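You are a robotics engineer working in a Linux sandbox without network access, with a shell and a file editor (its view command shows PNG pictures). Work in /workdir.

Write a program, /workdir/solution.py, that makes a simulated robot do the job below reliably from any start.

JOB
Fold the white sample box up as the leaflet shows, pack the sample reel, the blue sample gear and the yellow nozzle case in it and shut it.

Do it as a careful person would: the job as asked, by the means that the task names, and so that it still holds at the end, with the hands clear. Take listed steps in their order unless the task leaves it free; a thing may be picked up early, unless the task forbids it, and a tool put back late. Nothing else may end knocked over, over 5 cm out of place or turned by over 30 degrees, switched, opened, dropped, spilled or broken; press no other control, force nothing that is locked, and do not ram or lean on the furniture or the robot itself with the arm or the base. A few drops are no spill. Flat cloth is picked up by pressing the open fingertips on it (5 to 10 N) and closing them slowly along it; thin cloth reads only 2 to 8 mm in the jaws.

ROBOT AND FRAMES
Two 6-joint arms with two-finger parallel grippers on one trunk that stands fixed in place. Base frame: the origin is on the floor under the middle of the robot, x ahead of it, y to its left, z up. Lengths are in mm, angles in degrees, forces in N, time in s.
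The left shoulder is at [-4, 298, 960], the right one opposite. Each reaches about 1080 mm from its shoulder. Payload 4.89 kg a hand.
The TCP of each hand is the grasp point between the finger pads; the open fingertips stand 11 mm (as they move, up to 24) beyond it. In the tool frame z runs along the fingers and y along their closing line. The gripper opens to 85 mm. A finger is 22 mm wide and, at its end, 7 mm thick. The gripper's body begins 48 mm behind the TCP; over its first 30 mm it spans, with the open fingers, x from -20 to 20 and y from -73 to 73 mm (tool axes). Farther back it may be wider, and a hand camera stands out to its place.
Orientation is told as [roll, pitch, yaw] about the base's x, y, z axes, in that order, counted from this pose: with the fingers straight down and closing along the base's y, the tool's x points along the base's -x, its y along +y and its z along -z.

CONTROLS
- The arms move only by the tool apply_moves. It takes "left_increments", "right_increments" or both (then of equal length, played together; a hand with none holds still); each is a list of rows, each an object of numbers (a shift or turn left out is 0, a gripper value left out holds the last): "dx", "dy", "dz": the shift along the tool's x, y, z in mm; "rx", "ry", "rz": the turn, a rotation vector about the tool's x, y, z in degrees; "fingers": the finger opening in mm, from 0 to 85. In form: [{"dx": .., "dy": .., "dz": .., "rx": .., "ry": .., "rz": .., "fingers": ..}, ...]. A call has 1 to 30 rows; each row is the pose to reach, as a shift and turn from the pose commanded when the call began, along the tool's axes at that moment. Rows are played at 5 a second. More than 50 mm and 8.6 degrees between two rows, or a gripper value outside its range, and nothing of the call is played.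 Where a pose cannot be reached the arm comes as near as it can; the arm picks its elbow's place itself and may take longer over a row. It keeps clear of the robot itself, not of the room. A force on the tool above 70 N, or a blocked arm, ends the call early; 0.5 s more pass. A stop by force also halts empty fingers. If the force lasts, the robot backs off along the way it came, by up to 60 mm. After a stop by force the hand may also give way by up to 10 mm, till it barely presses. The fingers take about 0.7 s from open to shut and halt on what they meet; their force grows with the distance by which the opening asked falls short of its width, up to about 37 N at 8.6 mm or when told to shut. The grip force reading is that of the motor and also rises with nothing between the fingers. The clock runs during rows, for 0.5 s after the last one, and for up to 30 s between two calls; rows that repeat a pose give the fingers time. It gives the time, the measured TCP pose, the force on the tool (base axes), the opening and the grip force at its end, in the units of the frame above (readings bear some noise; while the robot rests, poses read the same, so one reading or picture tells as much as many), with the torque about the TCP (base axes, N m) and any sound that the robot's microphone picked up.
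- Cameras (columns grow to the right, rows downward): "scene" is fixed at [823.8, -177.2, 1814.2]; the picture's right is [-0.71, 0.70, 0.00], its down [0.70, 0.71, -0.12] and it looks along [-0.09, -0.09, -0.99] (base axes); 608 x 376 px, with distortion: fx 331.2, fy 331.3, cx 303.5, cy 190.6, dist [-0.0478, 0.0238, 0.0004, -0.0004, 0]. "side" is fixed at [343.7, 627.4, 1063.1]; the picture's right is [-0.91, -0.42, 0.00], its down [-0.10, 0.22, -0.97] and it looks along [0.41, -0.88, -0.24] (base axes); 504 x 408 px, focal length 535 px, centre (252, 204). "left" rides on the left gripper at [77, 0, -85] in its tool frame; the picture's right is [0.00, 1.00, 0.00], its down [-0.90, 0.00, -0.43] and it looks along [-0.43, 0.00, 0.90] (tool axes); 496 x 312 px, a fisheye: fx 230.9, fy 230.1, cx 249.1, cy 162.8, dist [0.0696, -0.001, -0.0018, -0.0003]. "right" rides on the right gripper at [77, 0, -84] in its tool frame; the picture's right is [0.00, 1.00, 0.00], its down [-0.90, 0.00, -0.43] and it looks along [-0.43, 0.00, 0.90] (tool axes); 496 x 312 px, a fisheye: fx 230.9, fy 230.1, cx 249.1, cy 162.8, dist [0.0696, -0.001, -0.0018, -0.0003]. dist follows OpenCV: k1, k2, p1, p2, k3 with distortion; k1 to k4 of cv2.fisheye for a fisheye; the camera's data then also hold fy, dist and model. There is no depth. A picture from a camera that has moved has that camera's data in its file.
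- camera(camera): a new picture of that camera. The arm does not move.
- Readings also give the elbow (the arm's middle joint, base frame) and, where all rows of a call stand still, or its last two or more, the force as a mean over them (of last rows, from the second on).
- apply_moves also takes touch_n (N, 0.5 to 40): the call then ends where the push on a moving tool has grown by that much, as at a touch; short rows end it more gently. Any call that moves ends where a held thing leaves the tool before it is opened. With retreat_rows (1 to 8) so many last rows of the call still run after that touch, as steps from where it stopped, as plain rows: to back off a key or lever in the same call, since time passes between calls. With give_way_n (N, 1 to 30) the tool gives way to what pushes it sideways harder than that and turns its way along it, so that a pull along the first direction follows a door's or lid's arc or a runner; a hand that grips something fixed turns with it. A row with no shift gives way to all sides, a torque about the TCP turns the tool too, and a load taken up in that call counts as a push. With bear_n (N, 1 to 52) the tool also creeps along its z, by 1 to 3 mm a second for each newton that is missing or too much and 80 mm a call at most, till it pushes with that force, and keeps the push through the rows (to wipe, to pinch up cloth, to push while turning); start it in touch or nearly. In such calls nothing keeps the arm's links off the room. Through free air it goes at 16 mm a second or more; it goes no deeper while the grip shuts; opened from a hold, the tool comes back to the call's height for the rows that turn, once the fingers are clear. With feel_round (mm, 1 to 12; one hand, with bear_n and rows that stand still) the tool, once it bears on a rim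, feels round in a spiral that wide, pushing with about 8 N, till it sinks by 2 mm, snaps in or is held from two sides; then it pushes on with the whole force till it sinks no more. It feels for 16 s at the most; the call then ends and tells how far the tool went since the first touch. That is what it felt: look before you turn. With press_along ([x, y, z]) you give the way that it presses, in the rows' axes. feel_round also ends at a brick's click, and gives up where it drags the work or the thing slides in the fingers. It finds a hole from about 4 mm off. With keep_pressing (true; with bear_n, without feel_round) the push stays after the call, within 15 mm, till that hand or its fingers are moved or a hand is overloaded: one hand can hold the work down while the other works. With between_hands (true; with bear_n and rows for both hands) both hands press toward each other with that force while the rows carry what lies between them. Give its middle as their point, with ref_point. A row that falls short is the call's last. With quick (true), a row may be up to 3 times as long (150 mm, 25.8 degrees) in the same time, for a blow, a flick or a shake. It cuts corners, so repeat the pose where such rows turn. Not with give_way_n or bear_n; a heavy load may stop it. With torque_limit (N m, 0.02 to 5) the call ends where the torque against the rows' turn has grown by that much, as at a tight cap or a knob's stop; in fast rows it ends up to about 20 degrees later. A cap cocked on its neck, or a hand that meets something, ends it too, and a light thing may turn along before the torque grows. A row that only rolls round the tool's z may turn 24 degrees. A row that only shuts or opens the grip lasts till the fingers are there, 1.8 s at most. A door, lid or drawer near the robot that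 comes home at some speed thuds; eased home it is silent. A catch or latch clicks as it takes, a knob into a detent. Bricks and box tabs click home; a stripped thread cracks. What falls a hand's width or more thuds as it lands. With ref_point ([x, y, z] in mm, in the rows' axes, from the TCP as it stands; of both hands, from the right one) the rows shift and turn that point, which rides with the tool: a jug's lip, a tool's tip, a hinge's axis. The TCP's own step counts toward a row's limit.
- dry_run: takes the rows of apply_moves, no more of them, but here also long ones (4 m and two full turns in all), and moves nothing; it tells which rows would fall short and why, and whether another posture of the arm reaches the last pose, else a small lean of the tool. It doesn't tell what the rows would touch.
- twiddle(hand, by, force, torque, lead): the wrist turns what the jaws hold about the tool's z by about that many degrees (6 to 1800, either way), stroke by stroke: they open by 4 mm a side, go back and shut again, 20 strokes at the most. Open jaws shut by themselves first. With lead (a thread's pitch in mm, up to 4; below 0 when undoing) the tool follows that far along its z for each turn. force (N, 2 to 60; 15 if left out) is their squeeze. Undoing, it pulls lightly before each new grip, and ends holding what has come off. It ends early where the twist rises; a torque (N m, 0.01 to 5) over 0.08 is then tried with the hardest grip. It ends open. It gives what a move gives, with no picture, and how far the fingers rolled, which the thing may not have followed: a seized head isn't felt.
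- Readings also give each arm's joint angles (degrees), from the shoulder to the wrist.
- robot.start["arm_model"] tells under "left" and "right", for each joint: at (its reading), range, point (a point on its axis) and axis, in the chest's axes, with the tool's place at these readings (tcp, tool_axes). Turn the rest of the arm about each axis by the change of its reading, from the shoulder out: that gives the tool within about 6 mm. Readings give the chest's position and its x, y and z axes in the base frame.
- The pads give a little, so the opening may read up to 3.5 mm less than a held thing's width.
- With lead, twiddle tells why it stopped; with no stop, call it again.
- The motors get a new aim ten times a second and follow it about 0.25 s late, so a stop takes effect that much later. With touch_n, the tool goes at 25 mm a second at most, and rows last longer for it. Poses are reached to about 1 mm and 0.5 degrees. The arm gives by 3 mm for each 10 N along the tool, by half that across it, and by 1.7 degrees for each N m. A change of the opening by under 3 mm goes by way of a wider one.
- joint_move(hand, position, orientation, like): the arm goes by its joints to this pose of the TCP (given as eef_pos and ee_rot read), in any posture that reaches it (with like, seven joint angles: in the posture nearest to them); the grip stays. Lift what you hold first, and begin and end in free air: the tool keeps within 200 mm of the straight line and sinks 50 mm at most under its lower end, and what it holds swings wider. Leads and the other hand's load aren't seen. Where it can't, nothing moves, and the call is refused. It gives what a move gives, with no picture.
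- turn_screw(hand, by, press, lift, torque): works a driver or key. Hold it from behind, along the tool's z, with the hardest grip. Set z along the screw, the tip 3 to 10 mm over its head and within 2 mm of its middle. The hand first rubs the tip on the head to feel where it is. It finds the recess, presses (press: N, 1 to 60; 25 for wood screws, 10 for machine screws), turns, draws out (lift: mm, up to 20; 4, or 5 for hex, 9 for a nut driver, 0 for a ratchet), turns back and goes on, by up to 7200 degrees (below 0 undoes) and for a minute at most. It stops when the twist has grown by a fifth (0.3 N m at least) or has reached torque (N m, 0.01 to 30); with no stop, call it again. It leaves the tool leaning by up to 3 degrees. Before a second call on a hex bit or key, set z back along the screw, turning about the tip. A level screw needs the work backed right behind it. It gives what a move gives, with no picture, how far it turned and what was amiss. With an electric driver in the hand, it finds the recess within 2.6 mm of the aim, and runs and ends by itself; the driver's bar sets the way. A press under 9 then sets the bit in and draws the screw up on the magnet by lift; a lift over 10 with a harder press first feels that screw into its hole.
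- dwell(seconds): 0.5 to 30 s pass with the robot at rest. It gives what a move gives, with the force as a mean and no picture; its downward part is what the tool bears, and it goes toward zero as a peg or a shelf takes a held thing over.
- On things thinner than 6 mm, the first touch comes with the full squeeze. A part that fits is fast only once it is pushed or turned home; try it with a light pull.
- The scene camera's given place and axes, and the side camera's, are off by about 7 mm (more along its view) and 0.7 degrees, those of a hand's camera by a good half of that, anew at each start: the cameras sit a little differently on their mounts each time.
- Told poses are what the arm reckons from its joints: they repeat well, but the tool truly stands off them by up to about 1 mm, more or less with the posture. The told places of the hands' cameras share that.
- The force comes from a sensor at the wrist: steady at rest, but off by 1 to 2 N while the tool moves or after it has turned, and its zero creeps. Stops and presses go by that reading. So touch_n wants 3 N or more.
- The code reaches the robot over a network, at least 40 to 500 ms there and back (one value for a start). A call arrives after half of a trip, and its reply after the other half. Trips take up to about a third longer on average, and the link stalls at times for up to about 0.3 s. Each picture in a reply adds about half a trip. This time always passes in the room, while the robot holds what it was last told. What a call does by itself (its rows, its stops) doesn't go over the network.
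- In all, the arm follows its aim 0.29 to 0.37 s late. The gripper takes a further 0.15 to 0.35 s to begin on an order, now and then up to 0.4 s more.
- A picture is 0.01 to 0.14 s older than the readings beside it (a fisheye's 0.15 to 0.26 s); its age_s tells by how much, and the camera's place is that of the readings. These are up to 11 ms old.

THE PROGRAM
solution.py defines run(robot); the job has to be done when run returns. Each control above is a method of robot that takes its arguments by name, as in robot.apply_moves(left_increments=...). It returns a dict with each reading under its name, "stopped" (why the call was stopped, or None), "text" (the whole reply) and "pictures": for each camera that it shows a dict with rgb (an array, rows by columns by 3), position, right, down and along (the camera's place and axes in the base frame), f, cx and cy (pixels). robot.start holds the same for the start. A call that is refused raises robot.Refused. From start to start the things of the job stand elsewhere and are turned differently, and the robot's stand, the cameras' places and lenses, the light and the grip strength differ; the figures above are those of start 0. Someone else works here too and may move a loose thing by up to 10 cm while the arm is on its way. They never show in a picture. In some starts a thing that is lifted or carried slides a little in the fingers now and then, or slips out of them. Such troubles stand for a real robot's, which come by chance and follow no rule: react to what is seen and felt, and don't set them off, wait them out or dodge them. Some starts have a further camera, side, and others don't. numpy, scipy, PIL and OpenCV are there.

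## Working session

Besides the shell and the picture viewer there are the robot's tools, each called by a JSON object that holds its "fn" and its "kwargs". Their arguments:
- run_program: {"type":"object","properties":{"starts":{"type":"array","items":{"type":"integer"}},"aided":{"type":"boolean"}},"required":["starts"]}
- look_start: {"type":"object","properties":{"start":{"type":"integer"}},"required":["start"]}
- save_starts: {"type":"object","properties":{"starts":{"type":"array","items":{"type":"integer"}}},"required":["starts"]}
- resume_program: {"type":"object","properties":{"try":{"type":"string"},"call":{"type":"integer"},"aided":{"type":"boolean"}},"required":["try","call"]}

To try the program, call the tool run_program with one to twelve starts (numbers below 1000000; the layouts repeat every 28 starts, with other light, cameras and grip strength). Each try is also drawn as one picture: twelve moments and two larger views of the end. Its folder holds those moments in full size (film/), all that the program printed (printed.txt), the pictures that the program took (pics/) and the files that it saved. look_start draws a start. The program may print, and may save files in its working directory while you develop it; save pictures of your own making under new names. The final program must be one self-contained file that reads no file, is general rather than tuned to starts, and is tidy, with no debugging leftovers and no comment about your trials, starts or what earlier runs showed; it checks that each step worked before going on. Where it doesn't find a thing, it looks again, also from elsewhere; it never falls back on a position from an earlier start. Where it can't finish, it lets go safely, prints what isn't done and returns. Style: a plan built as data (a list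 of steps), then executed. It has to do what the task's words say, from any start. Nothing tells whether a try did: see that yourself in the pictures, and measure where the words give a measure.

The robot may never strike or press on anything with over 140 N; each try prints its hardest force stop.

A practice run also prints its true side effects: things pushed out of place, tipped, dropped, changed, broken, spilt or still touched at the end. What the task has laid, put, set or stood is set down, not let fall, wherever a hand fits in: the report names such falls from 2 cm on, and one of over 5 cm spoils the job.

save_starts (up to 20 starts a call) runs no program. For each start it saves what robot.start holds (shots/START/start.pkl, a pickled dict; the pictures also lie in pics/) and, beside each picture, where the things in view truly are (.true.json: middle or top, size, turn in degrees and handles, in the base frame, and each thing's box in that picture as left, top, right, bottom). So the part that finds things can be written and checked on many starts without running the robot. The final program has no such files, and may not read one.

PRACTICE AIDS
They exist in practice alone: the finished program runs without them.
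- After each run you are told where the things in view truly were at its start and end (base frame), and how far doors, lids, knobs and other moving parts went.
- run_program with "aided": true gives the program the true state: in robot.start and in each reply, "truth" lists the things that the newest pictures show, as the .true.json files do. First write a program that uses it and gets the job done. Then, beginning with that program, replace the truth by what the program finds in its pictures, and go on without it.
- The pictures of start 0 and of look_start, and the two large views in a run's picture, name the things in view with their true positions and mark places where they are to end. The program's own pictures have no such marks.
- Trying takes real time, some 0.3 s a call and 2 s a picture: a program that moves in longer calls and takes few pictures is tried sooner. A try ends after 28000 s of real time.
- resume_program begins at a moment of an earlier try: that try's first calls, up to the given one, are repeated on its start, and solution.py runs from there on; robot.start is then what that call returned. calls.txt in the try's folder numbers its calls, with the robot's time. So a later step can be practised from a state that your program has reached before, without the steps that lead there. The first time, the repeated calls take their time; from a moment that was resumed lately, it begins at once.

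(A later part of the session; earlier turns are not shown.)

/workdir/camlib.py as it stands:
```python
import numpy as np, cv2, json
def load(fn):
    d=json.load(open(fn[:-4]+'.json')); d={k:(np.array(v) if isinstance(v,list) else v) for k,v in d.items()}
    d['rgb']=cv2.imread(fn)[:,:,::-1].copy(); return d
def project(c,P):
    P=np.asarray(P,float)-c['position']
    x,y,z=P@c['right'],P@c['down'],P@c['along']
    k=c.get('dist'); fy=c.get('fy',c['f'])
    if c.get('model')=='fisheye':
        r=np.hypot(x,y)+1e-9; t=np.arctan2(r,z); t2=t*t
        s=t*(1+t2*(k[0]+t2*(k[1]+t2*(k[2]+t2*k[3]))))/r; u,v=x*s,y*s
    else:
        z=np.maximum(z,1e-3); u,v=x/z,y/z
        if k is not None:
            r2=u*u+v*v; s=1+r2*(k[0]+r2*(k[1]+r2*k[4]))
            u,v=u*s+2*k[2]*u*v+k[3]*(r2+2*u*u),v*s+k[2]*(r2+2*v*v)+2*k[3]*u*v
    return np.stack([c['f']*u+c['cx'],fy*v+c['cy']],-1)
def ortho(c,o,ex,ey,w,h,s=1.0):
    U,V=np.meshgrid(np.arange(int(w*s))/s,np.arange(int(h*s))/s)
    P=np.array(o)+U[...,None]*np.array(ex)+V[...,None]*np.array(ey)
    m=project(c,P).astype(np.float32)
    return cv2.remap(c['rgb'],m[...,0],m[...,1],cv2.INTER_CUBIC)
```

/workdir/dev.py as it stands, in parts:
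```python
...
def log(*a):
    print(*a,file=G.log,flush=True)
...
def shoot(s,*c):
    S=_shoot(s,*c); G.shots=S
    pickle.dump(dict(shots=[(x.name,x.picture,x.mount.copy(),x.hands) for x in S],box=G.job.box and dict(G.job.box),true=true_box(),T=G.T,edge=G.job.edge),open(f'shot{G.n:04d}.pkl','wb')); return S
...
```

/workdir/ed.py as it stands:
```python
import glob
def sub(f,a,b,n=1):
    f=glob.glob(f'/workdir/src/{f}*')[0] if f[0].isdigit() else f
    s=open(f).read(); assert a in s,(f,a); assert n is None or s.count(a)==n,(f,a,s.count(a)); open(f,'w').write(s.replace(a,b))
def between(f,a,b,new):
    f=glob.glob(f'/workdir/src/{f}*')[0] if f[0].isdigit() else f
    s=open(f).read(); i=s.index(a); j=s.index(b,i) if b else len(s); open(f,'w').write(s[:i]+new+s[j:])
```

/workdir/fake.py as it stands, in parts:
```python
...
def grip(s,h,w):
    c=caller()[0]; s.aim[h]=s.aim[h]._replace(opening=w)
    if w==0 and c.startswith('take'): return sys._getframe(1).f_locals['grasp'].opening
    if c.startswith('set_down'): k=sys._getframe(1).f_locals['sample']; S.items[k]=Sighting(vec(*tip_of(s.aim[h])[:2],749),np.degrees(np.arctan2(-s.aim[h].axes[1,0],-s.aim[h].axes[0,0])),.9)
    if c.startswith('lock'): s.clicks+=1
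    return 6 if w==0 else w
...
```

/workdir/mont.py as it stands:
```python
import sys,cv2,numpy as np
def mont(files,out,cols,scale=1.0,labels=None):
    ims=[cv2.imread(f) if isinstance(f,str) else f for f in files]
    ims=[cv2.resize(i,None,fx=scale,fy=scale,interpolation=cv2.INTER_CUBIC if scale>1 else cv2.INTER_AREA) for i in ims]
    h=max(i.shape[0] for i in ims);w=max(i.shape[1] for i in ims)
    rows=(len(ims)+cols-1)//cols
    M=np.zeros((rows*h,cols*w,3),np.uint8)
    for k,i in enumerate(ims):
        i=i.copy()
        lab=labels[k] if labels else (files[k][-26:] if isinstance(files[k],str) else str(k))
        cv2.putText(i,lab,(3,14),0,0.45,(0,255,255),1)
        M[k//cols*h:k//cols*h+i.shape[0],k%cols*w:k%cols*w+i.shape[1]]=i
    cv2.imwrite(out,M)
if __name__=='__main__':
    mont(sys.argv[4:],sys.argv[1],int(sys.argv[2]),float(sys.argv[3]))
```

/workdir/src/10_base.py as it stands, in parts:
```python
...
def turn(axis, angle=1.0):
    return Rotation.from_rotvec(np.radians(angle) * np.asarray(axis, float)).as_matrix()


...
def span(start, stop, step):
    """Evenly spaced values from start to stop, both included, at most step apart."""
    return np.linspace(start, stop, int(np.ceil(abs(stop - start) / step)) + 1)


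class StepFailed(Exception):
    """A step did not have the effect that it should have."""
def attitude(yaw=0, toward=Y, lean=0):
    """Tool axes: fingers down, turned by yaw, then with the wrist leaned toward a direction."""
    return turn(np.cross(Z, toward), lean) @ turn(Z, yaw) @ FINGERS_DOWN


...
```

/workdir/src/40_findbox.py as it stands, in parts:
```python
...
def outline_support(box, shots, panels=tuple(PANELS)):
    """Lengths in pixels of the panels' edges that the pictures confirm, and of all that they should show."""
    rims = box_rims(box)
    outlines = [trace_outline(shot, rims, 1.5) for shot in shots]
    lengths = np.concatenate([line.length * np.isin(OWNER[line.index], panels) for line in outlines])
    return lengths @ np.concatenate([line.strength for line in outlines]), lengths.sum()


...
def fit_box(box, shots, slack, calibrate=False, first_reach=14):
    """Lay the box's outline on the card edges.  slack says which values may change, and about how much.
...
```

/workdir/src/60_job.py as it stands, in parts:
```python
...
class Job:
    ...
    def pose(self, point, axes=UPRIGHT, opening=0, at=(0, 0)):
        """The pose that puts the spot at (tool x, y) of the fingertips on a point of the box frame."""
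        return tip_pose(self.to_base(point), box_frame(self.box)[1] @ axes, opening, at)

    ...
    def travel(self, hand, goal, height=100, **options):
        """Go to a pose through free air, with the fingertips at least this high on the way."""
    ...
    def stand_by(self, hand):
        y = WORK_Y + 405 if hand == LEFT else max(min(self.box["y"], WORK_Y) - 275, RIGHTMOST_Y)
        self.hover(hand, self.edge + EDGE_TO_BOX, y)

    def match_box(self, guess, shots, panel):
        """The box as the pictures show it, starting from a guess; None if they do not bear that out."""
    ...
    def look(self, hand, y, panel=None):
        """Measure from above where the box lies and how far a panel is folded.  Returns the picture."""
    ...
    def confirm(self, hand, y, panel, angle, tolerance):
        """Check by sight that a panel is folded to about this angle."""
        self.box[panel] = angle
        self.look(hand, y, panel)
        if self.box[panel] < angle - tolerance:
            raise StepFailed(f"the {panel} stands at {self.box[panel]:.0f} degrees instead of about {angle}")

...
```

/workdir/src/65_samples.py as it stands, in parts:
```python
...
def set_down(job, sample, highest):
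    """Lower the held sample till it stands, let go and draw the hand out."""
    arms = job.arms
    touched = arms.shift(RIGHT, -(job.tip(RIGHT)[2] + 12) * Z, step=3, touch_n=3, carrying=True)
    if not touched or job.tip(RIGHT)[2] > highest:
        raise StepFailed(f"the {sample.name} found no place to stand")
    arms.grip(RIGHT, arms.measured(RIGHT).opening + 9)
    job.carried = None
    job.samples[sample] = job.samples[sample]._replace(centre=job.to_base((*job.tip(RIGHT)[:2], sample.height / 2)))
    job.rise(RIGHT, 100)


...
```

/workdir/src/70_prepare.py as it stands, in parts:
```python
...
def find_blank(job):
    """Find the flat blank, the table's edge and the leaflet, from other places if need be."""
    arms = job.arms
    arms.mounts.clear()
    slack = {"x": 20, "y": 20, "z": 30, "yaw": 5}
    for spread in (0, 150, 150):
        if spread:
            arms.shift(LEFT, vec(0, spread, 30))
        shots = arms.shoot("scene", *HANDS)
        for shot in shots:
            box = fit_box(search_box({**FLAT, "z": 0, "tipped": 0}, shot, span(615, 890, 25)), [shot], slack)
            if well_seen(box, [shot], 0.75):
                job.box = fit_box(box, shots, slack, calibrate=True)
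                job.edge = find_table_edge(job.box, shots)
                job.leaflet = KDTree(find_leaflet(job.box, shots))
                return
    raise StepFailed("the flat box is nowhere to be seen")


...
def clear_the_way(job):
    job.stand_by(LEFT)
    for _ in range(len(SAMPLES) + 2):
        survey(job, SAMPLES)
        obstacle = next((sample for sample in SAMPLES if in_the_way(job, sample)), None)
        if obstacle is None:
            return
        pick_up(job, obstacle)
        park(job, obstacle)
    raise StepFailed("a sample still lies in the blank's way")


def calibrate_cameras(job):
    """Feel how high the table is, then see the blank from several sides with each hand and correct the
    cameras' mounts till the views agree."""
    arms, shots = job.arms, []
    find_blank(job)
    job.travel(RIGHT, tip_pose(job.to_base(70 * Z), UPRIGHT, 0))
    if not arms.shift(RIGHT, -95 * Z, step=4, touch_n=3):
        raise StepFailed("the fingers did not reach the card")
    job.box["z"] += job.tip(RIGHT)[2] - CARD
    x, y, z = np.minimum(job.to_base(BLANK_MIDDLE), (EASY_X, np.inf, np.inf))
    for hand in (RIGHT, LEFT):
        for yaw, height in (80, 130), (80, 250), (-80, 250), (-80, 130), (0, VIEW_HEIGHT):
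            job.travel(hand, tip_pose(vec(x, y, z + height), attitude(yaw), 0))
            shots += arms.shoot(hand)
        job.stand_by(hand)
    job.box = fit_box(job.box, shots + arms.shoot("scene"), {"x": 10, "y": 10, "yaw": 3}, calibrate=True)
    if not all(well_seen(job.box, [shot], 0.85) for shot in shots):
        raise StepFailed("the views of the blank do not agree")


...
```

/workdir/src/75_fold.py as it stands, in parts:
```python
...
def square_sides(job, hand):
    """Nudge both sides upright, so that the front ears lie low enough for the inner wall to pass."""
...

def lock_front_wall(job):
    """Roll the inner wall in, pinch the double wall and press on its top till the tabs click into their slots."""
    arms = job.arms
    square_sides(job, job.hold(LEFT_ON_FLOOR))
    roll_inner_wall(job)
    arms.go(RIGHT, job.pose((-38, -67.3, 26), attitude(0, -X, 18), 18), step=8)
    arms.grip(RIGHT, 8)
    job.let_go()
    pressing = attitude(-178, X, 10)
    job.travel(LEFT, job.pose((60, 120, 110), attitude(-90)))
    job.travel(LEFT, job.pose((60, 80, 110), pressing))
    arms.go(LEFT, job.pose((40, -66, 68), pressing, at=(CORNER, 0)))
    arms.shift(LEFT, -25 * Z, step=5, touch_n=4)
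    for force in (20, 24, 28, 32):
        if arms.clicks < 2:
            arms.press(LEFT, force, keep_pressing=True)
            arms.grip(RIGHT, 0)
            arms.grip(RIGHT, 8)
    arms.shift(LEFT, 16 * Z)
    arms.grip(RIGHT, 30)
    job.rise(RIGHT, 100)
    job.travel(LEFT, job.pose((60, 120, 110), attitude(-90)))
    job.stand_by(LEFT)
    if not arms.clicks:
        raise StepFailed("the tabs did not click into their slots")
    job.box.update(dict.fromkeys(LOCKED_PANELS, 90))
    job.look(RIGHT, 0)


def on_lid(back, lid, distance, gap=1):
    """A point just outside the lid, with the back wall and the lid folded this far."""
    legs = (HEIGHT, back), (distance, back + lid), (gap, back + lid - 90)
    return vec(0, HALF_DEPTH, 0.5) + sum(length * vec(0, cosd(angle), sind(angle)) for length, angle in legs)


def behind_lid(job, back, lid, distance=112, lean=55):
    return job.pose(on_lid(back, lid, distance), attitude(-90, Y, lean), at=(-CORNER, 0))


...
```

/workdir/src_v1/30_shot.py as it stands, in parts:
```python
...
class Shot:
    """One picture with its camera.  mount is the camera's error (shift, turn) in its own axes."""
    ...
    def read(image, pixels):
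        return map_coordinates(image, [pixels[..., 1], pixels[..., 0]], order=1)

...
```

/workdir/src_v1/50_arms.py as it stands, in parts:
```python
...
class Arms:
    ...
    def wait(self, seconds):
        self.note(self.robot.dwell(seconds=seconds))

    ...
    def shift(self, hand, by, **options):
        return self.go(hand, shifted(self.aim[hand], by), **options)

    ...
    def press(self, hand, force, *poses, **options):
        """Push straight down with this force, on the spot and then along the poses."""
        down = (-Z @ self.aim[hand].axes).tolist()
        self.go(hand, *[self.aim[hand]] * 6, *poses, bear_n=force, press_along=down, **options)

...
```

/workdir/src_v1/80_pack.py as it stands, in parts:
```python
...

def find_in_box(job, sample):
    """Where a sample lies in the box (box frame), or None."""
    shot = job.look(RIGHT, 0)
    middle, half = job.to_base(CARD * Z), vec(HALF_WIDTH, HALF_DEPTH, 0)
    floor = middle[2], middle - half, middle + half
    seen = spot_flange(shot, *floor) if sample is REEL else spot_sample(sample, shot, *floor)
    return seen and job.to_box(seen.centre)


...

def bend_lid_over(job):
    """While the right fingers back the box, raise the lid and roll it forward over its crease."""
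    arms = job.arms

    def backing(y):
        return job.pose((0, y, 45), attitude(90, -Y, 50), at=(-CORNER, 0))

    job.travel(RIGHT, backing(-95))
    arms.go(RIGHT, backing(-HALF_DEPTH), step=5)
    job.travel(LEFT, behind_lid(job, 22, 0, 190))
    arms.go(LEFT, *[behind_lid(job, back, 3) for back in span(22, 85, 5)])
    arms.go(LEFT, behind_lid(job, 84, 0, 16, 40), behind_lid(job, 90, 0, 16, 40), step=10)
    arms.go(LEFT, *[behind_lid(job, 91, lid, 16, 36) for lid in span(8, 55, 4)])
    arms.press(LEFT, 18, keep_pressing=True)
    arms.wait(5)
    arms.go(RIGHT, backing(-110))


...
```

```bash
cd /workdir && sed -n '/STEP 22/,$p' runs/045_start86/log.txt | cut -c1-230; echo; sed -n '/STEP 22/,$p' runs/045_start89/log.txt | cut -c1-200
```

```text
STEP 22 call 458 t=1049.3 shut the lid  LS=90 LF=90 LB=89 RB=86 WT=92 IW=88 BW=36 LID=2 LW=94 RW=94 FL=60 FW=90 RS=89 RF=90
. [459] travel<hover R[14.6,2.2,195.5]F[0.3,-0.3,0.5]w0.0 |
. [460] wait<shoot |
 LOOK 461 right 1165/1200 err x+0.9 y-1.1 z+0.3 yaw-0.5 BW=35(36)
. [462] travel<bend_lid_over:45 R[0.4,-102.0,36.8]F[2.4,0.5,1.1]w0.0 |
 [463] bend_lid_over:46<shut_lid:74 R[-0.1,-77.0,36.0]F[2.2,0.8,0.8]w0.0 |
. [464] travel<bend_lid_over:47 L[0.6,301.3,81.7]F[-7.7,-5.8,-3.0]w0.0 |
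 [465] bend_lid_over:48<shut_lid:74 L[-0.3,85.5,156.0]F[-7.5,-5.0,-3.2]w0.0 | LID=9
 [466] bend_lid_over:49<shut_lid:74 L[0.0,79.0,62.4]F[-7.5,-4.9,-4.1]w0.0 | RB=90 BW=88
 [467] bend_lid_over:50<shut_lid:74 L[0.1,65.9,58.3]F[-8.0,-1.2,-1.9]w0.0 | RF=91 BW=90 LID=44 box[667,63,741,-5,0] reel[652,37,751,0,0] gear[657,95,750,0,0] case[709,62,750,174,0]
 [468] press<bend_lid_over:51 L[1.7,66.6,54.0]F[-7.9,-1.8,17.4]w0.0 | LID=55
 [469] wait<bend_lid_over:52 L[1.8,66.5,54.0]F[-7.5,-1.7,17.4]w0.0 R[-0.1,-78.6,36.3]F[1.7,-2.5,1.2]w0.0 |
 [470] bend_lid_over:53<shut_lid:74 R[0.0,-118.0,36.5]F[2.4,0.5,1.3]w0.0 |
 [471] tuck_flap:65<shut_lid:75 R[0.8,-84.6,138.3]F[3.5,-0.6,0.8]w0.0 |
 [472] tuck_flap:67<shut_lid:75 R[0.2,-74.4,115.2]F[3.2,0.2,1.0]w0.0 |
 [473] tuck_flap:67<shut_lid:75 R[0.3,-74.2,107.5]F[2.4,-0.1,1.2]w0.0 | LID=57 FL=70 case[709,60,750,174,0]
 [474] tuck_flap:67<shut_lid:75 R[0.4,-72.4,98.5]F[2.9,-0.7,1.2]w0.0 | LID=59 FL=85 box[667,61,741,-6,0] reel[652,35,751,0,0] gear[657,93,750,0,0]
 [475] tuck_flap:67<shut_lid:75 R[0.2,-69.8,91.7]F[2.6,-1.4,1.7]w0.0 | LID=61 FL=98
 [476] tuck_flap:67<shut_lid:75 R[0.1,-66.4,85.4]F[3.1,-2.4,1.5]w0.0 | LID=64 FL=112
 [477] tuck_flap:67<shut_lid:75 R[0.7,-64.4,79.4]F[2.4,-1.5,1.5]w0.0 | LID=66 FL=120
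 [478] tuck_flap:67<shut_lid:75 R[0.4,-65.1,75.1]F[2.9,-0.9,1.6]w0.0 | FL=118
 [479] tuck_flap:67<shut_lid:75 R[0.2,-68.5,66.6]F[2.9,-1.4,1.4]w0.0 | FL=113
 [480] tuck_flap:67<shut_lid:75 R[-0.2,-71.2,58.4]F[2.7,-0.2,1.0]w0.0 | LID=69 FL=110
 [481] tuck_flap:68<shut_lid:75 R[-0.3,-35.4,120.7]F[2.5,-2.5,1.3]w0.0 | LB=93 RB=92 LID=43 FL=146 box[667,58,741,-6,0] reel[651,33,751,0,0] gear[657,91,750,0,0] case[709,57,750,174,0]
 [482] shut_lid:76<attempt:52 R[0.6,-38.8,101.7]F[-0.5,-2.3,1.6]w0.0 | LB=91 RB=90 LID=47 stopped in row 7 (right hand): TOUCH; the com
 [483] wait<shut_lid:77 L[2.4,67.0,48.7]F[-6.8,0.4,16.5]w0.0 R[0.7,-39.6,101.9]F[-1.2,-3.7,3.4]w0.0 | box[667,56,741,-6,0] reel[652,30,751,0,0] gear[657,88,750,0,0] case[709,55,750,174,0]
 [484] shut_lid:78<attempt:52 L[-0.1,65.2,73.0]F[-7.3,-5.8,-4.1]w0.0 | BW=77 LID=44 FL=91
 [485] rise<travel L[-0.1,65.1,100.0]F[-7.8,-5.6,-4.2]w0.0 | RB=88 BW=69 FL=86
 [486] travel<hover L[-53.9,411.5,195.0]F[-3.3,-2.8,-3.0]w0.0 | LID=37
 [487] travel<hover R[15.7,38.4,196.5]F[-1.9,0.6,-0.2]w0.0 | BW=48
. [488] wait<shoot |
 LOOK 489 right 944/1129 err x+0.0 y-1.4 z+0.3 yaw-0.5 LID=83(37)
. [490] travel<hover R[14.4,-274.9,195.8]F[-3.0,0.7,0.3]w0.0 |
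END 490 1133.2 LS=90 LF=90 LB=90 RB=87 WT=92 IW=88 BW=48 LID=37 LW=94 RW=94 FL=86 FW=90 RS=89 RF=90

STEP 22 call 397 t=903.9 shut the lid  LS=90 RS=90 LF=90 LB=87 RB=87 FW=90 WT=87 IW=92 BW=36 LW=95 FL=60 RF=90 RW=95
. [398] travel<hover R[15.0,-0.1,195.1]F[0.1,0.3,0.3]w0.0 |
. [399] wait<shoot |
 LOOK 400 right 1104/1212 err x+2.3 y-0.6 z+0.3 yaw-0.1 BW=34(36)
. [401] travel<bend_lid_over:45 R[0.5,-101.8,36.9]F[-6.2,-4.3,7.0]w0.0 |
 [402] bend_lid_over:46<shut_lid:74 R[-0.1,-76.9,36.5]F[-6.7,-5.1,6.3]w0.0 |
. [403] travel<bend_lid_over:47 L[0.1,301.7,81.6]F[-3.2,-0.7,0.6]w0.0 |
 [404] bend_lid_over:48<shut_lid:74 L[-0.7,85.1,155.9]F[-2.3,-1.0,0.9]w0.0 | LID=5
 [405] bend_lid_over:49<shut_lid:74 L[-0.5,79.0,62.2]F[-2.6,-1.2,1.1]w0.0 | LB=90 RB=90 BW=90
 [406] bend_lid_over:50<shut_lid:74 L[0.1,65.6,58.0]F[-3.4,1.2,3.4]w0.0 | LID=47 box[558,70,741,0,0] reel[547,43,751,0,0] gear[546,100,750,0,0] case[599,73,750,-1,0]
 [407] press<bend_lid_over:51 L[0.3,65.3,55.9]F[-4.8,1.4,17.4]w0.0 | LID=54
 [408] wait<bend_lid_over:52 L[0.8,65.5,55.9]F[-3.8,1.3,16.8]w0.0 R[-0.2,-77.9,36.7]F[-6.1,-6.8,6.1]w0.0 |
 [409] bend_lid_over:53<shut_lid:74 R[0.1,-117.5,36.9]F[-6.5,-4.4,6.4]w0.0 |
 [410] tuck_flap:65<shut_lid:75 R[0.2,-83.7,138.9]F[-6.5,-5.7,5.4]w0.0 |
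 [411] tuck_flap:67<shut_lid:75 R[0.2,-73.2,116.3]F[-5.8,-5.4,5.7]w0.0 |
 [412] tuck_flap:67<shut_lid:75 R[-0.3,-73.4,107.4]F[-5.9,-5.8,6.6]w0.0 | LID=56 FL=70
 [413] tuck_flap:67<shut_lid:75 R[0.2,-72.2,99.5]F[-5.8,-6.1,6.2]w0.0 | LID=58 FL=81
 [414] tuck_flap:67<shut_lid:75 R[0.1,-70.1,92.0]F[-6.2,-7.5,6.5]w0.0 | LID=60 FL=92
 [415] tuck_flap:67<shut_lid:75 R[0.4,-66.5,85.3]F[-5.1,-7.4,6.6]w0.0 | LID=63 FL=104
 [416] tuck_flap:67<shut_lid:75 R[-0.2,-64.4,80.2]F[-6.8,-7.3,6.8]w0.0 | LID=65 FL=113
 [417] tuck_flap:67<shut_lid:75 R[-0.4,-65.1,75.9]F[-5.7,-6.8,6.1]w0.0 | LID=66
 [418] tuck_flap:67<shut_lid:75 R[-0.2,-68.4,67.5]F[-5.4,-7.0,6.6]w0.0 | LID=70 FL=109
 [419] tuck_flap:67<shut_lid:75 R[0.4,-71.0,58.6]F[-5.5,-7.0,6.3]w0.0 | LID=74 FL=106 case[600,71,750,-1,0]
 [420] tuck_flap:68<shut_lid:75 R[-0.0,-35.7,121.4]F[-6.2,-5.5,5.6]w0.0 | FL=99
 [421] shut_lid:76<attempt:52 R[-0.3,-40.3,54.0]F[1.0,-0.3,0.4]w0.0 | LID=90 FL=91 box[558,68,741,-1,0] reel[547,41,751,0,0] gear[547,98,750,0,0]
 [422] wait<shut_lid:77 L[1.4,65.1,53.0]F[-3.4,0.1,15.9]w0.0 R[-0.2,-40.5,53.9]F[0.7,-0.4,-0.2]w0.0 | case[600,69,750,-1,0]
 [423] shut_lid:78<attempt:52 L[-1.2,64.7,79.9]F[-3.5,-2.5,0.0]w0.0 | BW=88 LID=93 FL=87
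. [424] rise<travel L[-1.0,65.0,99.9]F[-3.1,-1.7,-0.3]w0.0 |
. [425] travel<hover L[-11.1,407.6,196.1]F[-2.6,-1.5,-0.5]w0.0 |
. [426] rise<travel R[-0.2,-40.5,100.1]F[0.8,0.2,-0.6]w0.0 |
. [427] travel<hover R[15.3,39.9,194.2]F[6.0,6.0,-5.8]w0.0 |
. [428] wait<shoot |
 LOOK 429 right 707/721 err x+2.2 y+2.6 z+0.3 yaw-0.4 LID=90(93)
. [430] travel<hover R[-2.2,-275.1,195.5]F[6.5,6.2,-5.5]w0.0 |
END 430 988.5 LS=90 RS=90 LF=90 LB=90 RB=90 FW=90 WT=86 IW=93 BW=88 LID=93 LW=95 FL=87 RF=90 RW=95
```

```bash
cd /workdir && grep -E "STEP|box\[" runs/045_start86/log.txt | sed -E 's/ [LR]\[.*\|/ |/; s/(reel|gear|case)\[[^]]*\]//g' | cut -c1-110 | head -70; sed -n '/STEP 2 /,/STEP 3 /p' runs/045_start86/log.txt | grep -E "shoot|calibrate_cameras:5[12]" | cut -c1-100 | tr '\n' ' '
```

```text
STEP 0 call 0 t=0 find the blank  
 [1] wait<shoot | box[767,-146,741,14,0]   
STEP 1 call 4 t=1.2 take the samples out of the blank's way err x-1.7 y+0.7 z+4.7 yaw-0.1  
STEP 2 call 9 t=16.1 calibrate the cameras err x-1.7 y+0.7 z+4.7 yaw-0.1  
STEP 3 call 93 t=177.8 fold up the first side err x-0.7 y+0.2 z+0.3 yaw-0.1  
 [111] fold_panel:51<fold_side:64 | LS=63 box[770,-146,741,14,0]
STEP 4 call 118 t=239.6 bring the box to the work place err x-5.1 y-0.5 z+0.3 yaw-1.0  
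 [130] grip<move_by_side:77 | box[768,-147,741,13,0]
 [131] move_by_side:79<slide_to_work_place:88 | LS=90 box[652,74,741,0,0]
STEP 5 call 137 t=290.0 fold up the second side  
STEP 6 call 161 t=350.4 fold in the far back ear  
STEP 7 call 168 t=366.9 fold in the near back ear  
 [169] travel<fold_ear:78 | box[654,74,741,0,0]
STEP 8 call 175 t=383.8 fold in the far front ear  
STEP 9 call 197 t=432.7 fold in the near front ear  
STEP 10 call 204 t=449.5 lift the inner wall  
STEP 11 call 217 t=477.2 raise the front wall  LS=84 LF=86 LB=90 RB=84 IW=44 RS=83 RF=85
STEP 12 call 233 t=514.0 lock the front wall  
 [258] rise<travel | box[656,74,742,0,1]
 [266] grip<lock_front_wall:162 | WT=83 IW=97 box[663,69,742,-6,1]
STEP 13 call 278 t=618.0 fold up the back wall  LS=90 LF=90 LB=90 RB=84 WT=94 IW=85 FW=90 RS=90 RF=90
 [284] grip<raise_back_wall:194 | BW=0 box[663,67,741,-5,0]
 [286] raise_back_wall:197<attempt:52 | WT=94 IW=87 BW=-3 box[662,63,765,-5,20]
 [288] raise_back_wall:199<attempt:52 | LID=15 box[663,67,742,-5,1]
STEP 14 call 297 t=669.5 tip the box onto its lid  
 [305] move_by_side:79<tip_box:214 | BW=41 box[666,84,787,-5,41]
 [306] grip<move_by_side:80 | BW=39 box[665,83,785,-5,39]
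STEP 15 call 311 t=701.7 fold in the flap  
STEP 16 call 335 t=761.9 fold in the near wing  
 [347] wait<shoot | box[667,83,784,-5,38]
STEP 17 call 348 t=797.8 fold in the far wing  
STEP 18 call 361 t=834.4 tip the box back onto its floor  
 [372] move_by_side:79<tip_box:214 | BW=36 box[667,66,741,-5,0]
STEP 19 call 378 t=874.9 pack the reel  LS=90 LF=90 LB=89 RB=86 WT=92 IW=88 BW=36 LID=2 LW=94 RW=94 FL=60 FW=9
STEP 20 call 409 t=942.6 pack the gear  
STEP 21 call 439 t=1008.4 pack the nozzle case  
STEP 22 call 458 t=1049.3 shut the lid  LS=90 LF=90 LB=89 RB=86 WT=92 IW=88 BW=36 LID=2 LW=94 RW=94 FL=60 FW=9
 [467] bend_lid_over:50<shut_lid:74 | RF=91 BW=90 LID=44 box[667,63,741,-5,0]   
 [474] tuck_flap:67<shut_lid:75 | LID=59 FL=85 box[667,61,741,-6,0]  
 [481] tuck_flap:68<shut_lid:75 | LB=93 RB=92 LID=43 FL=146 box[667,58,741,-6,0]   
 [483] wait<shut_lid:77 | box[667,56,741,-6,0]   
. [10] wait<shoot | . [14] travel<calibrate_cameras:51 R[-0.0,0.6,69.8]F[0.7,-0.7,0.1]w0.0 |  [15] calibrate_cameras:52<attempt:52 R[-0.2,-0.2,-4.2]F[-0.9,-0.3,1.2]w0.0 | stopped in row 21 (rig . [18] wait<shoot | . [21] wait<shoot | . [24] wait<shoot | . [27] wait<shoot | . [30] wait<shoot | . [34] wait<shoot | . [37] wait<shoot | . [40] wait<shoot | . [43] wait<shoot | . [46] wait<shoot | . [49] wait<shoot | . [53] wait<shoot | . [57] travel<calibrate_cameras:51 R[0.5,0.4,70.9]F[-0.4,1.2,0.2]w0.0 |  [58] calibrate_cameras:52<attempt:52 R[0.8,0.6,-3.6]F[-0.2,-0.4,1.8]w0.0 | stopped in row 21 (right . [61] wait<shoot | . [64] wait<shoot | . [67] wait<shoot | . [70] wait<shoot | . [73] wait<shoot | . [77] wait<shoot | . [80] wait<shoot | . [83] wait<shoot | . [86] wait<shoot | . [89] wait<shoot | . [92] wait<shoot | 
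```

```bash
cd /workdir && sed -n '/\[254\]/,/STEP 13/p' runs/045_start86/log.txt | grep -v '^\.' | cut -c1-170; grep -A3 "LOOK 11[0-9]" runs/045_start86/log.txt | grep LOOK; cat > c.py <<'EOF'
from devlib import *
def load(run,ns):
    M={};S=[]
    for n in ns:
        d=pickle.load(open(f'runs/{run}/shot{n:04d}.pkl','rb'))
        S+=[Shot(a,b,M.setdefault(a,c),h) for a,b,c,h in d['shots']]
    return S,d,M
if __name__=='__main__':
  for ns in([19,22,25,28,31,35,38,41,44,47,50],[62,65,68,71,74,78,81,84,87,90,93]):
    S,d,M=load('045_start86',ns); b=fit_box(d['box'],S,{"x":10,"y":10,"yaw":3},calibrate=True)
    print([round(b[k]-d['true'][k],1) for k in('x','y','z','yaw')],{k:v.round(1).tolist() for k,v in M.items()},['%.0f/%.0f'%outline_support(b,[s]) for s in S])
EOF
python3 c.py
```

```text
 [254] grip<roll_inner_wall:142 R[0.6,-67.4,22.3]F[-0.4,1.5,0.6]w17.9 | WT=42
 [255] lock_front_wall:150<attempt:52 R[-37.6,-67.6,26.5]F[-0.3,2.4,-1.1]w17.9 | WT=38 IW=129
 [256] grip<lock_front_wall:151 R[-38.0,-66.6,26.2]F[-1.7,4.6,0.2]w8.8 | WT=45
 [257] let_go<lock_front_wall:152 L[-3.8,10.0,29.0]F[0.0,0.2,-0.2]w0.0 | WT=53 IW=126
 [258] rise<travel L[-4.1,10.1,100.4]F[0.3,0.5,-1.2]w0.0 | box[656,74,742,0,1]
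 [262] lock_front_wall:156<attempt:52 L[29.4,-65.2,70.1]F[-0.8,-0.6,-2.7]w0.0 |
 [263] lock_front_wall:157<attempt:52 L[29.8,-64.8,57.8]F[0.0,1.0,0.6]w0.0 | WT=55 IW=125 stopped in row 6 (left hand): TOUCH; the comm
 [264] press<lock_front_wall:160 L[30.8,-64.3,56.0]F[-3.5,4.4,21.0]w0.0 | BW=-2
 [265] grip<lock_front_wall:161 R[-36.8,-68.4,25.6]F[1.3,-2.4,-0.1]w6.4 |
 [266] grip<lock_front_wall:162 R[-36.7,-69.1,25.4]F[0.2,-2.8,0.3]w8.5 | WT=83 IW=97 box[663,69,742,-6,1]
 [267] press<lock_front_wall:160 L[30.7,-64.7,48.7]F[-4.9,3.3,24.4]w0.0 | WT=88 IW=92 heard: click, click
 [268] grip<lock_front_wall:161 R[-36.3,-69.2,25.2]F[2.0,-2.3,-0.3]w8.5 |
 [269] grip<lock_front_wall:162 R[-36.5,-69.7,25.1]F[1.2,-1.0,-0.8]w8.5 | WT=95 IW=85
 [270] lock_front_wall:163<attempt:52 L[29.6,-65.9,53.0]F[-0.4,-0.2,-0.2]w0.0 |
 [271] grip<lock_front_wall:164 R[-36.6,-68.8,26.0]F[-0.3,1.4,-1.0]w30.4 |
 LOOK 278 right 943/970 err x-0.2 y-1.0 z+0.3 yaw-0.1 
STEP 13 call 278 t=618.0 fold up the back wall  LS=90 LF=90 LB=90 RB=84 WT=94 IW=85 FW=90 RS=90 RF=90
 LOOK 118 left 922/946 err x-5.1 y-0.5 z+0.3 yaw-1.0 LS=94(88)
[np.float64(-0.7), np.float64(0.3), np.float64(0.1), np.float64(-0.1)] {'right': [4.6, 1.3, 6.9, 0.2, -0.2, 0.0], 'left': [-1.6, -0.2, -2.4, 0.1, 0.1, -0.1], 'scene': [3.5, -0.0, 7.5, -0.1, 0.9, 0.0]} ['589/592', '463/560', '489/511', '596/598', '761/781', '597/597', '551/557', '504/508', '568/568', '761/764', '557/557']
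[np.float64(-0.7), np.float64(0.2), np.float64(0.3), np.float64(-0.1)] {'right': [4.7, 1.4, 6.7, 0.2, -0.2, 0.0], 'left': [-1.7, 0.1, -2.4, 0.1, 0.2, -0.1], 'scene': [3.6, -0.2, 7.4, -0.1, 0.9, 0.0]} ['587/598', '560/567', '505/524', '588/590', '780/781', '601/602', '543/550', '495/497', '570/572', '758/759', '557/557']
```

```bash
cd /workdir && grep -ho "heard: .*" runs/04[1-5]*/log.txt runs/039*/log.txt | sort | uniq -c; cat > /tmp/e.py <<'EOF'
from ed import *
sub('70','[shot], 0.85)','[shot], 0.75)')
between('75','def lock_front_wall','    arms = job.arms\n    square_sides(job, job.hold','''def seat_tabs(job):
    """Roll the inner wall in, pinch the double wall and press on its top till the tabs click into their slots."""
''')
sub('75','''    job.stand_by(LEFT)
    if not arms.clicks:
''','''    job.stand_by(LEFT)


def lock_front_wall(job):
    if not job.arms.clicks:
        seat_tabs(job)
    if not job.arms.clicks:
''')
between('80','def bend_lid_over',None,'''def on_lid_crease(job, lid):
    """The left fingertips flat on the lid, right at its crease."""
    return behind_lid(job, 91, lid, 17, min(36, 90 - lid))


def bend_lid_over(job):
    """While the right fingers back the box, raise the lid and roll it forward over its crease."""
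    arms = job.arms

    def backing(y):
        return job.pose((0, y, 45), attitude(90, -Y, 50), at=(-CORNER, 0))

    job.travel(RIGHT, backing(-95))
    arms.go(RIGHT, backing(-HALF_DEPTH), step=5)
    job.travel(LEFT, behind_lid(job, 22, 0, 190))
    arms.go(LEFT, *[behind_lid(job, back, 3) for back in span(22, 70, 5)])
    arms.go(LEFT, behind_lid(job, 70, 0, 16), behind_lid(job, 90, 0, 16, 40), step=10)
    arms.go(LEFT, *[on_lid_crease(job, lid) for lid in span(8, 62, 4)])
    arms.press(LEFT, LID_FORCE, keep_pressing=True)
    arms.wait(5)
    arms.go(RIGHT, backing(-110))


def tuck_flap(job):
    """Push the flap inward and down, so that its edge enters behind the front wall, and hold the lid there."""
    arms = job.arms

    def place(point):
        return job.pose(point, attitude(90, -Y, 20), at=(-CORNER, 0))

    def on_flap(lid, flap, gap=1):
        return place(on_lid(90, lid, LID_LENGTH, 0) + turn(X, 90 + lid + flap) @ (0, 28, -gap))

    arms.go(RIGHT, place((0, -120, 130)), on_flap(62, 60, 25))
    for angles in (62, 62), (62, 75), (63, 88), (64, 100), (66, 107), (70, 104), (74, 100):
        arms.go(RIGHT, on_flap(*angles), step=5)
    arms.press(LEFT, LID_FORCE, *[on_lid_crease(job, lid) for lid in span(62, 78, 2)], keep_pressing=True)
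    arms.go(RIGHT, place((0, -80, 66)), step=3)


def shut_lid(job):
    arms = job.arms
    job.look(RIGHT, 0, "back wall")
    bend_lid_over(job)
    job.box.update(SPRUNG_OPEN)
    tuck_flap(job)
    job.travel(RIGHT, job.pose((0, -40, 110), attitude(90, -Y, 10)), 110, step=15)
    arms.go(RIGHT, job.pose((0, -40, HEIGHT + 3), attitude(90, -Y, 10)), step=5, touch_n=12)
    if job.tip(RIGHT)[2] > HEIGHT + 10:
        raise StepFailed("the lid does not go down")
    arms.wait(SETTING_TIME)
    arms.shift(LEFT, 35 * Z)
    job.stand_by(LEFT)
    job.box.update({"back wall": 90, "flap": 90})
    job.confirm(RIGHT, 40, "lid", 90, 6)
    if find_in_box(job, GEAR) is not None:
        job.box.update(SPRUNG_OPEN)
        raise StepFailed("the lid sprang open again")
    job.stand_by(RIGHT)


''')
sub('80','''def find_in_box''','''LID_FORCE = 18
SPRUNG_OPEN = {"back wall": 50, "lid": 40, "flap": 70}    # how a creased lid stands if the flap misses


def find_in_box''')
EOF
PYTHONPATH=. python3 /tmp/e.py; timeout 500 python3 fake.py '[0,25]' 'lim=25,skip=range(3,22)' | grep -v LEAF; ./mk 'attempts=1,resume="045:86",first=22'
```

```text
     21 heard: click, click
      1 heard: click, click stopped in row 1 (right hand): the held thing left the tool; the commanded pose is now the measured one
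  failed 12 the tabs did not click into their slots
  failed 19 the reel found no place to stand
  failed 20 the gear found no place to stand
  failed 21 the nozzle case found no place to stand
0 edge 602 box 754 -116 -15 miny start -683 [-683, -561, 0, 0] j3 37
  failed 12 the tabs did not click into their slots
  failed 19 the reel found no place to stand
  failed 20 the gear found no place to stand
  failed 21 the nozzle case found no place to stand
25 edge 401 box 565 -65 1 miny start -589 [-589, -515, 0, 0] j3 78
```

{"fn": "resume_program", "kwargs": {"try": "045_start86", "call": 458, "aided": true}}

```text
start 86: the program ran to its end; ended at 1142 s after 37 calls; force stops 0; side effects: none; picture: runs/046_start86/film.png
truly, at the start (base frame, mm): white sample box middle [767.0, -146.0, 741.0], turned 14.0 degrees; sample reel middle [628.0, -407.0, 749.0], turned 54.0 degrees; white sample box inside top [767.0, -144.0, 742.0], turned 14.0 degrees; blue sample gear middle [757.0, -446.0, 748.0], turned 117.0 degrees; yellow nozzle case middle [930.0, -310.0, 748.0], turned 179.0 degrees; white sample box left lid wing middle [625.0, 17.0, 741.0], turned to 0.0 degrees (shut 90.0, open 0.0); white sample box lid flap middle [699.0, 123.0, 741.0], turned to 0.0 degrees (shut 90.0, open 0.0); white sample box left back ear middle [640.0, -79.0, 741.0], turned to 0.0 degrees (shut 90.0, open 0.0); white sample box lid middle [721.0, 37.0, 741.0], turned to 0.0 degrees (shut 90.0, open 0.0); white sample box back wall middle [744.0, -52.0, 741.0], turned to -0.0 degrees (shut 90.0, open 0.0); white sample box left side middle [663.0, -172.0, 741.0], turned to -0.0 degrees (shut 90.0, open 0.0); white sample box left front ear middle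 [687.0, -266.0, 741.0], turned to -0.0 degrees (shut 90.0, open 0.0); white sample box right lid wing middle [815.0, 65.0, 741.0], turned to 0.0 degrees (shut 90.0, open 0.0); white sample box inner wall middle [805.0, -294.0, 741.0], turned to -0.0 degrees (shut 90.0, open 0.0); white sample box wall top middle [798.0, -267.0, 741.0], turned to -0.0 degrees (shut 90.0, open 0.0); white sample box right back ear middle [848.0, -27.0, 741.0], turned to 0.0 degrees (shut 90.0, open 0.0)
truly, at the end (base frame, mm): white sample box middle [666.0, 63.0, 741.0], turned -6.0 degrees; sample reel middle [651.0, 36.0, 751.0], turned -1.0 degrees; white sample box inside top [666.0, 64.0, 742.0], turned -6.0 degrees; blue sample gear middle [657.0, 95.0, 750.0], turned -109.0 degrees; yellow nozzle case middle [709.0, 61.0, 750.0], turned 174.0 degrees; white sample box wall top middle [660.0, -5.0, 794.0], turned to 91.5 degrees (shut 90.0, open 0.0); white sample box front wall middle [660.0, -7.0, 768.0], turned to 89.5 degrees (shut 90.0, open 0.0); white sample box inner wall middle [660.0, -2.0, 768.0], turned to 87.7 degrees (shut 90.0, open 0.0); white sample box right front ear middle [712.0, -10.0, 768.0], turned to 89.6 degrees (shut 90.0, open 0.0); white sample box lid flap middle [660.0, 2.0, 771.0], turned to 87.2 degrees (shut 90.0, open 0.0); white sample box left front ear middle [608.0, 0.0, 767.0], turned to 89.6 degrees (shut 90.0, open 0.0); white sample box lid middle [667.0, 68.0, 794.0], turned to 92.6 degrees (shut 90.0, open 0.0); white sample box right lid wing middle [742.0, 57.0, 773.0], turned to 94.3 degrees (shut 90.0, open 0.0); white sample box right side middle [747.0, 55.0, 768.0], turned to 89.4 degrees (shut 90.0, open 0.0); white sample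 box left lid wing middle [591.0, 72.0, 773.0], turned to 94.1 degrees (shut 90.0, open 0.0); white sample box left side middle [585.0, 70.0, 768.0], turned to 89.7 degrees (shut 90.0, open 0.0)
truly, parts that move: white sample box left lid wing turns from 90 (shut) to 0 (open) degrees: 0 at the start, 0 to 157.6 on the way, 94.1 at the end; white sample box lid flap turns from 90 (shut) to 0 (open) degrees: 0 at the start, 0 to 107.2 on the way, 87.2 at the end; white sample box left back ear turns from 90 (shut) to 0 (open) degrees: 0 at the start, -27.7 to 172 on the way, 89.5 at the end; white sample box lid turns from 90 (shut) to 0 (open) degrees: 0 at the start, -1.1 to 92.6 on the way, 92.6 at the end; white sample box back wall turns from 90 (shut) to 0 (open) degrees: -0 at the start, -2.6 to 90.5 on the way, 87.8 at the end; white sample box left side turns from 90 (shut) to 0 (open) degrees: -0 at the start, -0 to 148.9 on the way, 89.7 at the end; white sample box left front ear turns from 90 (shut) to 0 (open) degrees: -0 at the start, -27.7 to 164.4 on the way, 89.6 at the end; white sample box right lid wing turns from 90 (shut) to 0 (open) degrees: 0 at the start, 0 to 158 on the way, 94.3 at the end
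```

```bash
cd /workdir && sed -i "s/c.startswith('lock')/c.startswith('seat')/" fake.py; sed -n '/STEP 22/,$p' runs/046_start86/log.txt | cut -c1-200
```

```text
STEP 22 call 458 t=0 shut the lid  
 [459] travel<hover R[14.7,2.2,195.5]F[0.3,-0.1,-0.2]w0.0 | LS=90 RS=89 LF=90 RF=90 LB=89 RB=86 FW=90 WT=92 IW=88 RW=94 FL=60 box[667,66,741,-5,0] reel[652,40,751,0,0] gear[657,98,750,0,0] case[709,65
. [460] wait<shoot |
 LOOK 461 right 1160/1200 err x+1.0 y-1.3 z+0.3 yaw-0.5 BW=35(0)
 [462] travel<bend_lid_over:54 R[0.1,-102.4,37.0]F[1.9,0.6,1.8]w0.0 | BW=36
 [463] bend_lid_over:55<shut_lid:85 R[-0.3,-77.3,36.1]F[1.9,0.2,0.7]w0.0 |
. [464] travel<bend_lid_over:56 L[0.4,301.2,81.9]F[-7.9,-6.2,-3.9]w0.0 |
 [465] bend_lid_over:57<shut_lid:85 L[-0.1,127.4,147.9]F[-7.4,-5.6,-3.7]w0.0 | LID=7 LW=94
 [466] bend_lid_over:58<shut_lid:85 L[0.3,79.3,62.9]F[-7.4,-4.7,-4.4]w0.0 | RB=90 BW=89
 [467] bend_lid_over:59<shut_lid:85 L[0.1,65.0,58.4]F[-8.4,-2.1,-2.2]w0.0 | LID=53 box[667,64,741,-5,0] reel[652,38,751,0,0] gear[657,96,750,0,0] case[709,63,750,174,0]
 [468] press<bend_lid_over:60 L[1.3,64.4,55.5]F[-10.2,-3.5,17.2]w0.0 | LID=63
 [469] wait<bend_lid_over:61 L[1.8,64.4,55.5]F[-8.6,-3.6,16.8]w0.0 R[-0.3,-77.4,36.5]F[2.4,-1.0,0.8]w0.0 |
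 [470] bend_lid_over:62<shut_lid:85 R[-0.2,-117.3,36.6]F[2.0,0.9,0.9]w0.0 |
 [471] tuck_flap:75<shut_lid:87 R[-0.3,-95.0,118.1]F[3.0,0.6,0.8]w0.0 |
 [472] tuck_flap:77<shut_lid:87 R[-0.8,-81.7,97.2]F[2.8,0.2,0.7]w0.0 |
 [473] tuck_flap:77<shut_lid:87 R[-0.0,-78.1,92.0]F[2.3,-0.5,1.4]w0.0 | FL=70
 [474] tuck_flap:77<shut_lid:87 R[-0.1,-73.5,85.8]F[3.0,-1.3,1.5]w0.0 | FL=86
 [475] tuck_flap:77<shut_lid:87 R[-0.1,-69.2,81.1]F[2.1,-0.9,1.7]w0.0 | LID=66 FL=100
 [476] tuck_flap:77<shut_lid:87 R[0.1,-66.9,76.1]F[3.2,-1.9,1.6]w0.0 | LID=68 FL=107
 [477] tuck_flap:77<shut_lid:87 R[0.1,-69.8,67.1]F[2.0,-1.2,1.2]w0.0 | LID=72 FL=103
 [478] tuck_flap:77<shut_lid:87 R[-0.3,-72.4,58.5]F[3.5,-0.9,1.8]w0.0 | LID=76 FL=99
 [479] press<tuck_flap:78 L[2.3,63.7,54.3]F[-7.8,-1.0,16.8]w0.0 | LID=77 FL=101
 [480] tuck_flap:79<shut_lid:87 R[0.3,-90.9,62.3]F[3.1,1.1,0.8]w0.0 | LID=79 FL=98
 [481] rise<travel R[0.2,-90.3,110.1]F[2.7,0.1,1.0]w0.0 | case[710,61,750,174,0]
. [482] travel<shut_lid:88 R[-0.7,-40.7,110.3]F[2.4,-0.3,0.6]w0.0 |
 [483] shut_lid:89<attempt:52 R[-0.2,-40.4,56.1]F[0.2,0.5,0.6]w0.0 | LID=90 FL=91
 [484] wait<shut_lid:92 L[2.4,62.8,53.6]F[-7.7,-5.4,15.4]w0.0 R[-0.2,-40.4,56.1]F[0.2,0.4,1.0]w0.0 |
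 [485] shut_lid:93<attempt:52 L[-0.5,63.1,76.9]F[-7.6,-5.3,-5.7]w0.0 | LID=93 FL=87 reel[651,36,751,0,0]
. [486] rise<travel L[-0.1,63.4,100.8]F[-7.6,-5.7,-5.6]w0.0 |
. [487] travel<hover L[-55.7,411.2,194.8]F[-3.6,-2.7,-3.1]w0.0 |
. [488] rise<travel R[0.0,-40.2,100.0]F[0.8,-0.1,-0.1]w0.0 |
. [489] travel<hover R[15.1,41.3,194.7]F[-2.4,-0.1,0.8]w0.0 |
. [490] wait<shoot |
 LOOK 491 right 1002/1090 err x-0.1 y-1.4 z+0.3 yaw-0.4 LID=84(93)
. [492] travel<hover R[15.0,1.6,195.0]F[-2.5,0.6,0.5]w0.0 |
. [493] wait<shoot |
 LOOK 494 right 640/782 err x-0.0 y-0.9 z+0.3 yaw-0.2 
. SPOT 494 gear right None
. [495] travel<hover R[12.9,-275.2,194.5]F[-2.3,-0.1,0.3]w0.0 |
END 495 1142.3 LS=90 RS=89 LF=90 RF=90 LB=90 RB=90 FW=90 WT=92 IW=88 RW=94 FL=87 BW=88 LID=93 LW=94
```

```bash
cd /workdir && cat mk; cat > x1.py <<'EOF'
exec(open('/workdir/dev.py').read())
def views(job):
    for name,p in dict(side=job.pose((-120,0,130)),side2=job.pose((-120,0,195)),front=job.pose((0,-130,60),attitude(90,-Y,35)),top=job.pose((15,0,195))).items():
        job.travel(RIGHT,p,150); S=job.arms.shoot(RIGHT); log(name)
        job.match_box({**job.box,'back wall':90,'flap':90,'lid':90},S,'lid')
def spoil(job):
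    job.look(RIGHT,0,'back wall'); bend_lid_over(job); tuck_flap(job); job.stand_by(RIGHT); job.arms.shift(LEFT,35*Z); job.stand_by(LEFT); job.arms.wait(3); job.box.update(SPRUNG_OPEN)
PLAN[22:]=[Step('spoil',spoil),Step('views',views),PLAN[22],Step('views',views)]
EOF
cat > solution.py <<'EOF'
exec(open('/workdir/x1.py').read())
_run=run
def run(robot): _run(robot,attempts=1,resume="045:86",first=22)
EOF
```

```text
#!/bin/bash
# mk "args" : dev solution ; mk final : the real one
if [ "$1" = final ]; then cat /workdir/src/*.py > /workdir/solution.py; else
cat > /workdir/solution.py <<F
import sys
sys.path.insert(0,'/workdir')
import dev
def run(robot): dev.run(robot,$1)
F
fi
```

{"fn": "resume_program", "kwargs": {"try": "045_start86", "call": 458, "aided": true}}

```text
start 86: the program ran to its end; ended at 1197 s after 69 calls; force stops 0; side effects: none; picture: runs/047_start86/film.png
truly, at the start (base frame, mm): white sample box middle [767.0, -146.0, 741.0], turned 14.0 degrees; sample reel middle [628.0, -407.0, 749.0], turned 54.0 degrees; white sample box inside top [767.0, -144.0, 742.0], turned 14.0 degrees; blue sample gear middle [757.0, -446.0, 748.0], turned 117.0 degrees; yellow nozzle case middle [930.0, -310.0, 748.0], turned 179.0 degrees; white sample box left lid wing middle [625.0, 17.0, 741.0], turned to 0.0 degrees (shut 90.0, open 0.0); white sample box lid flap middle [699.0, 123.0, 741.0], turned to 0.0 degrees (shut 90.0, open 0.0); white sample box left back ear middle [640.0, -79.0, 741.0], turned to 0.0 degrees (shut 90.0, open 0.0); white sample box lid middle [721.0, 37.0, 741.0], turned to 0.0 degrees (shut 90.0, open 0.0); white sample box back wall middle [744.0, -52.0, 741.0], turned to -0.0 degrees (shut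 90.0, open 0.0); white sample box left side middle [663.0, -172.0, 741.0], turned to -0.0 degrees (shut 90.0, open 0.0); white sample box left front ear middle [687.0, -266.0, 741.0], turned to -0.0 degrees (shut 90.0, open 0.0); white sample box right lid wing middle [815.0, 65.0, 741.0], turned to 0.0 degrees (shut 90.0, open 0.0); white sample box inner wall middle [805.0, -294.0, 741.0], turned to -0.0 degrees (shut 90.0, open 0.0); white sample box wall top middle [798.0, -267.0, 741.0], turned to -0.0 degrees (shut 90.0, open 0.0); white sample box right back ear middle [848.0, -27.0, 741.0], turned to 0.0 degrees (shut 90.0, open 0.0)
truly, at the end (base frame, mm): white sample box middle [667.0, 63.0, 741.0], turned -6.0 degrees; sample reel middle [652.0, 37.0, 751.0], turned -1.0 degrees; white sample box inside top [667.0, 64.0, 742.0], turned -6.0 degrees; blue sample gear middle [657.0, 95.0, 750.0], turned -109.0 degrees; yellow nozzle case middle [709.0, 62.0, 750.0], turned 174.0 degrees; white sample box lid middle [668.0, 71.0, 809.0], turned to 79.6 degrees (shut 90.0, open 0.0); white sample box right lid wing middle [742.0, 56.0, 790.0], turned to 94.3 degrees (shut 90.0, open 0.0); white sample box lid flap middle [661.0, 4.0, 803.0], turned to 94.5 degrees (shut 90.0, open 0.0); white sample box back wall middle [674.0, 134.0, 768.0], turned to 86.8 degrees (shut 90.0, open 0.0); white sample box right back ear middle [726.0, 125.0, 768.0], turned to 89.4 degrees (shut 90.0, open 0.0); white sample box left lid wing middle [591.0, 71.0, 790.0], turned to 94.1 degrees (shut 90.0, open 0.0); white sample box wall top middle [660.0, -4.0, 794.0], turned to 91.6 degrees (shut 90.0, open 0.0); white sample box left back ear middle [621.0, 136.0, 767.0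], turned to 89.5 degrees (shut 90.0, open 0.0); white sample box right side middle [748.0, 55.0, 768.0], turned to 89.4 degrees (shut 90.0, open 0.0); white sample box left side middle [586.0, 71.0, 768.0], turned to 89.7 degrees (shut 90.0, open 0.0); white sample box inner wall middle [660.0, -1.0, 768.0], turned to 87.6 degrees (shut 90.0, open 0.0)
truly, parts that move: white sample box left lid wing turns from 90 (shut) to 0 (open) degrees: 0 at the start, 0 to 94.2 on the way, 94.1 at the end; white sample box lid flap turns from 90 (shut) to 0 (open) degrees: 0 at the start, 0 to 106.9 on the way, 94.5 at the end; white sample box left back ear turns from 90 (shut) to 0 (open) degrees: 0 at the start, 0 to 90.4 on the way, 89.5 at the end; white sample box lid turns from 90 (shut) to 0 (open) degrees: 0 at the start, 0 to 79.6 on the way, 79.6 at the end; white sample box back wall turns from 90 (shut) to 0 (open) degrees: -0 at the start, -0 to 90.5 on the way, 86.8 at the end; white sample box left side turns from 90 (shut) to 0 (open) degrees: -0 at the start, -0 to 89.8 on the way, 89.7 at the end; white sample box left front ear turns from 90 (shut) to 0 (open) degrees: -0 at the start, -0 to -0 on the way, -0 at the end; white sample box right lid wing turns from 90 (shut) to 0 (open) degrees: 0 at the start, 0 to 94.4 on the way, 94.3 at the end
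Could not shut the lid: the box does not look as it should
Could not get ready again: the box does not look as it should
Could not get ready again: the box does not look as it should
Could not get ready again: the box does not look as it should
FAILED 24
```

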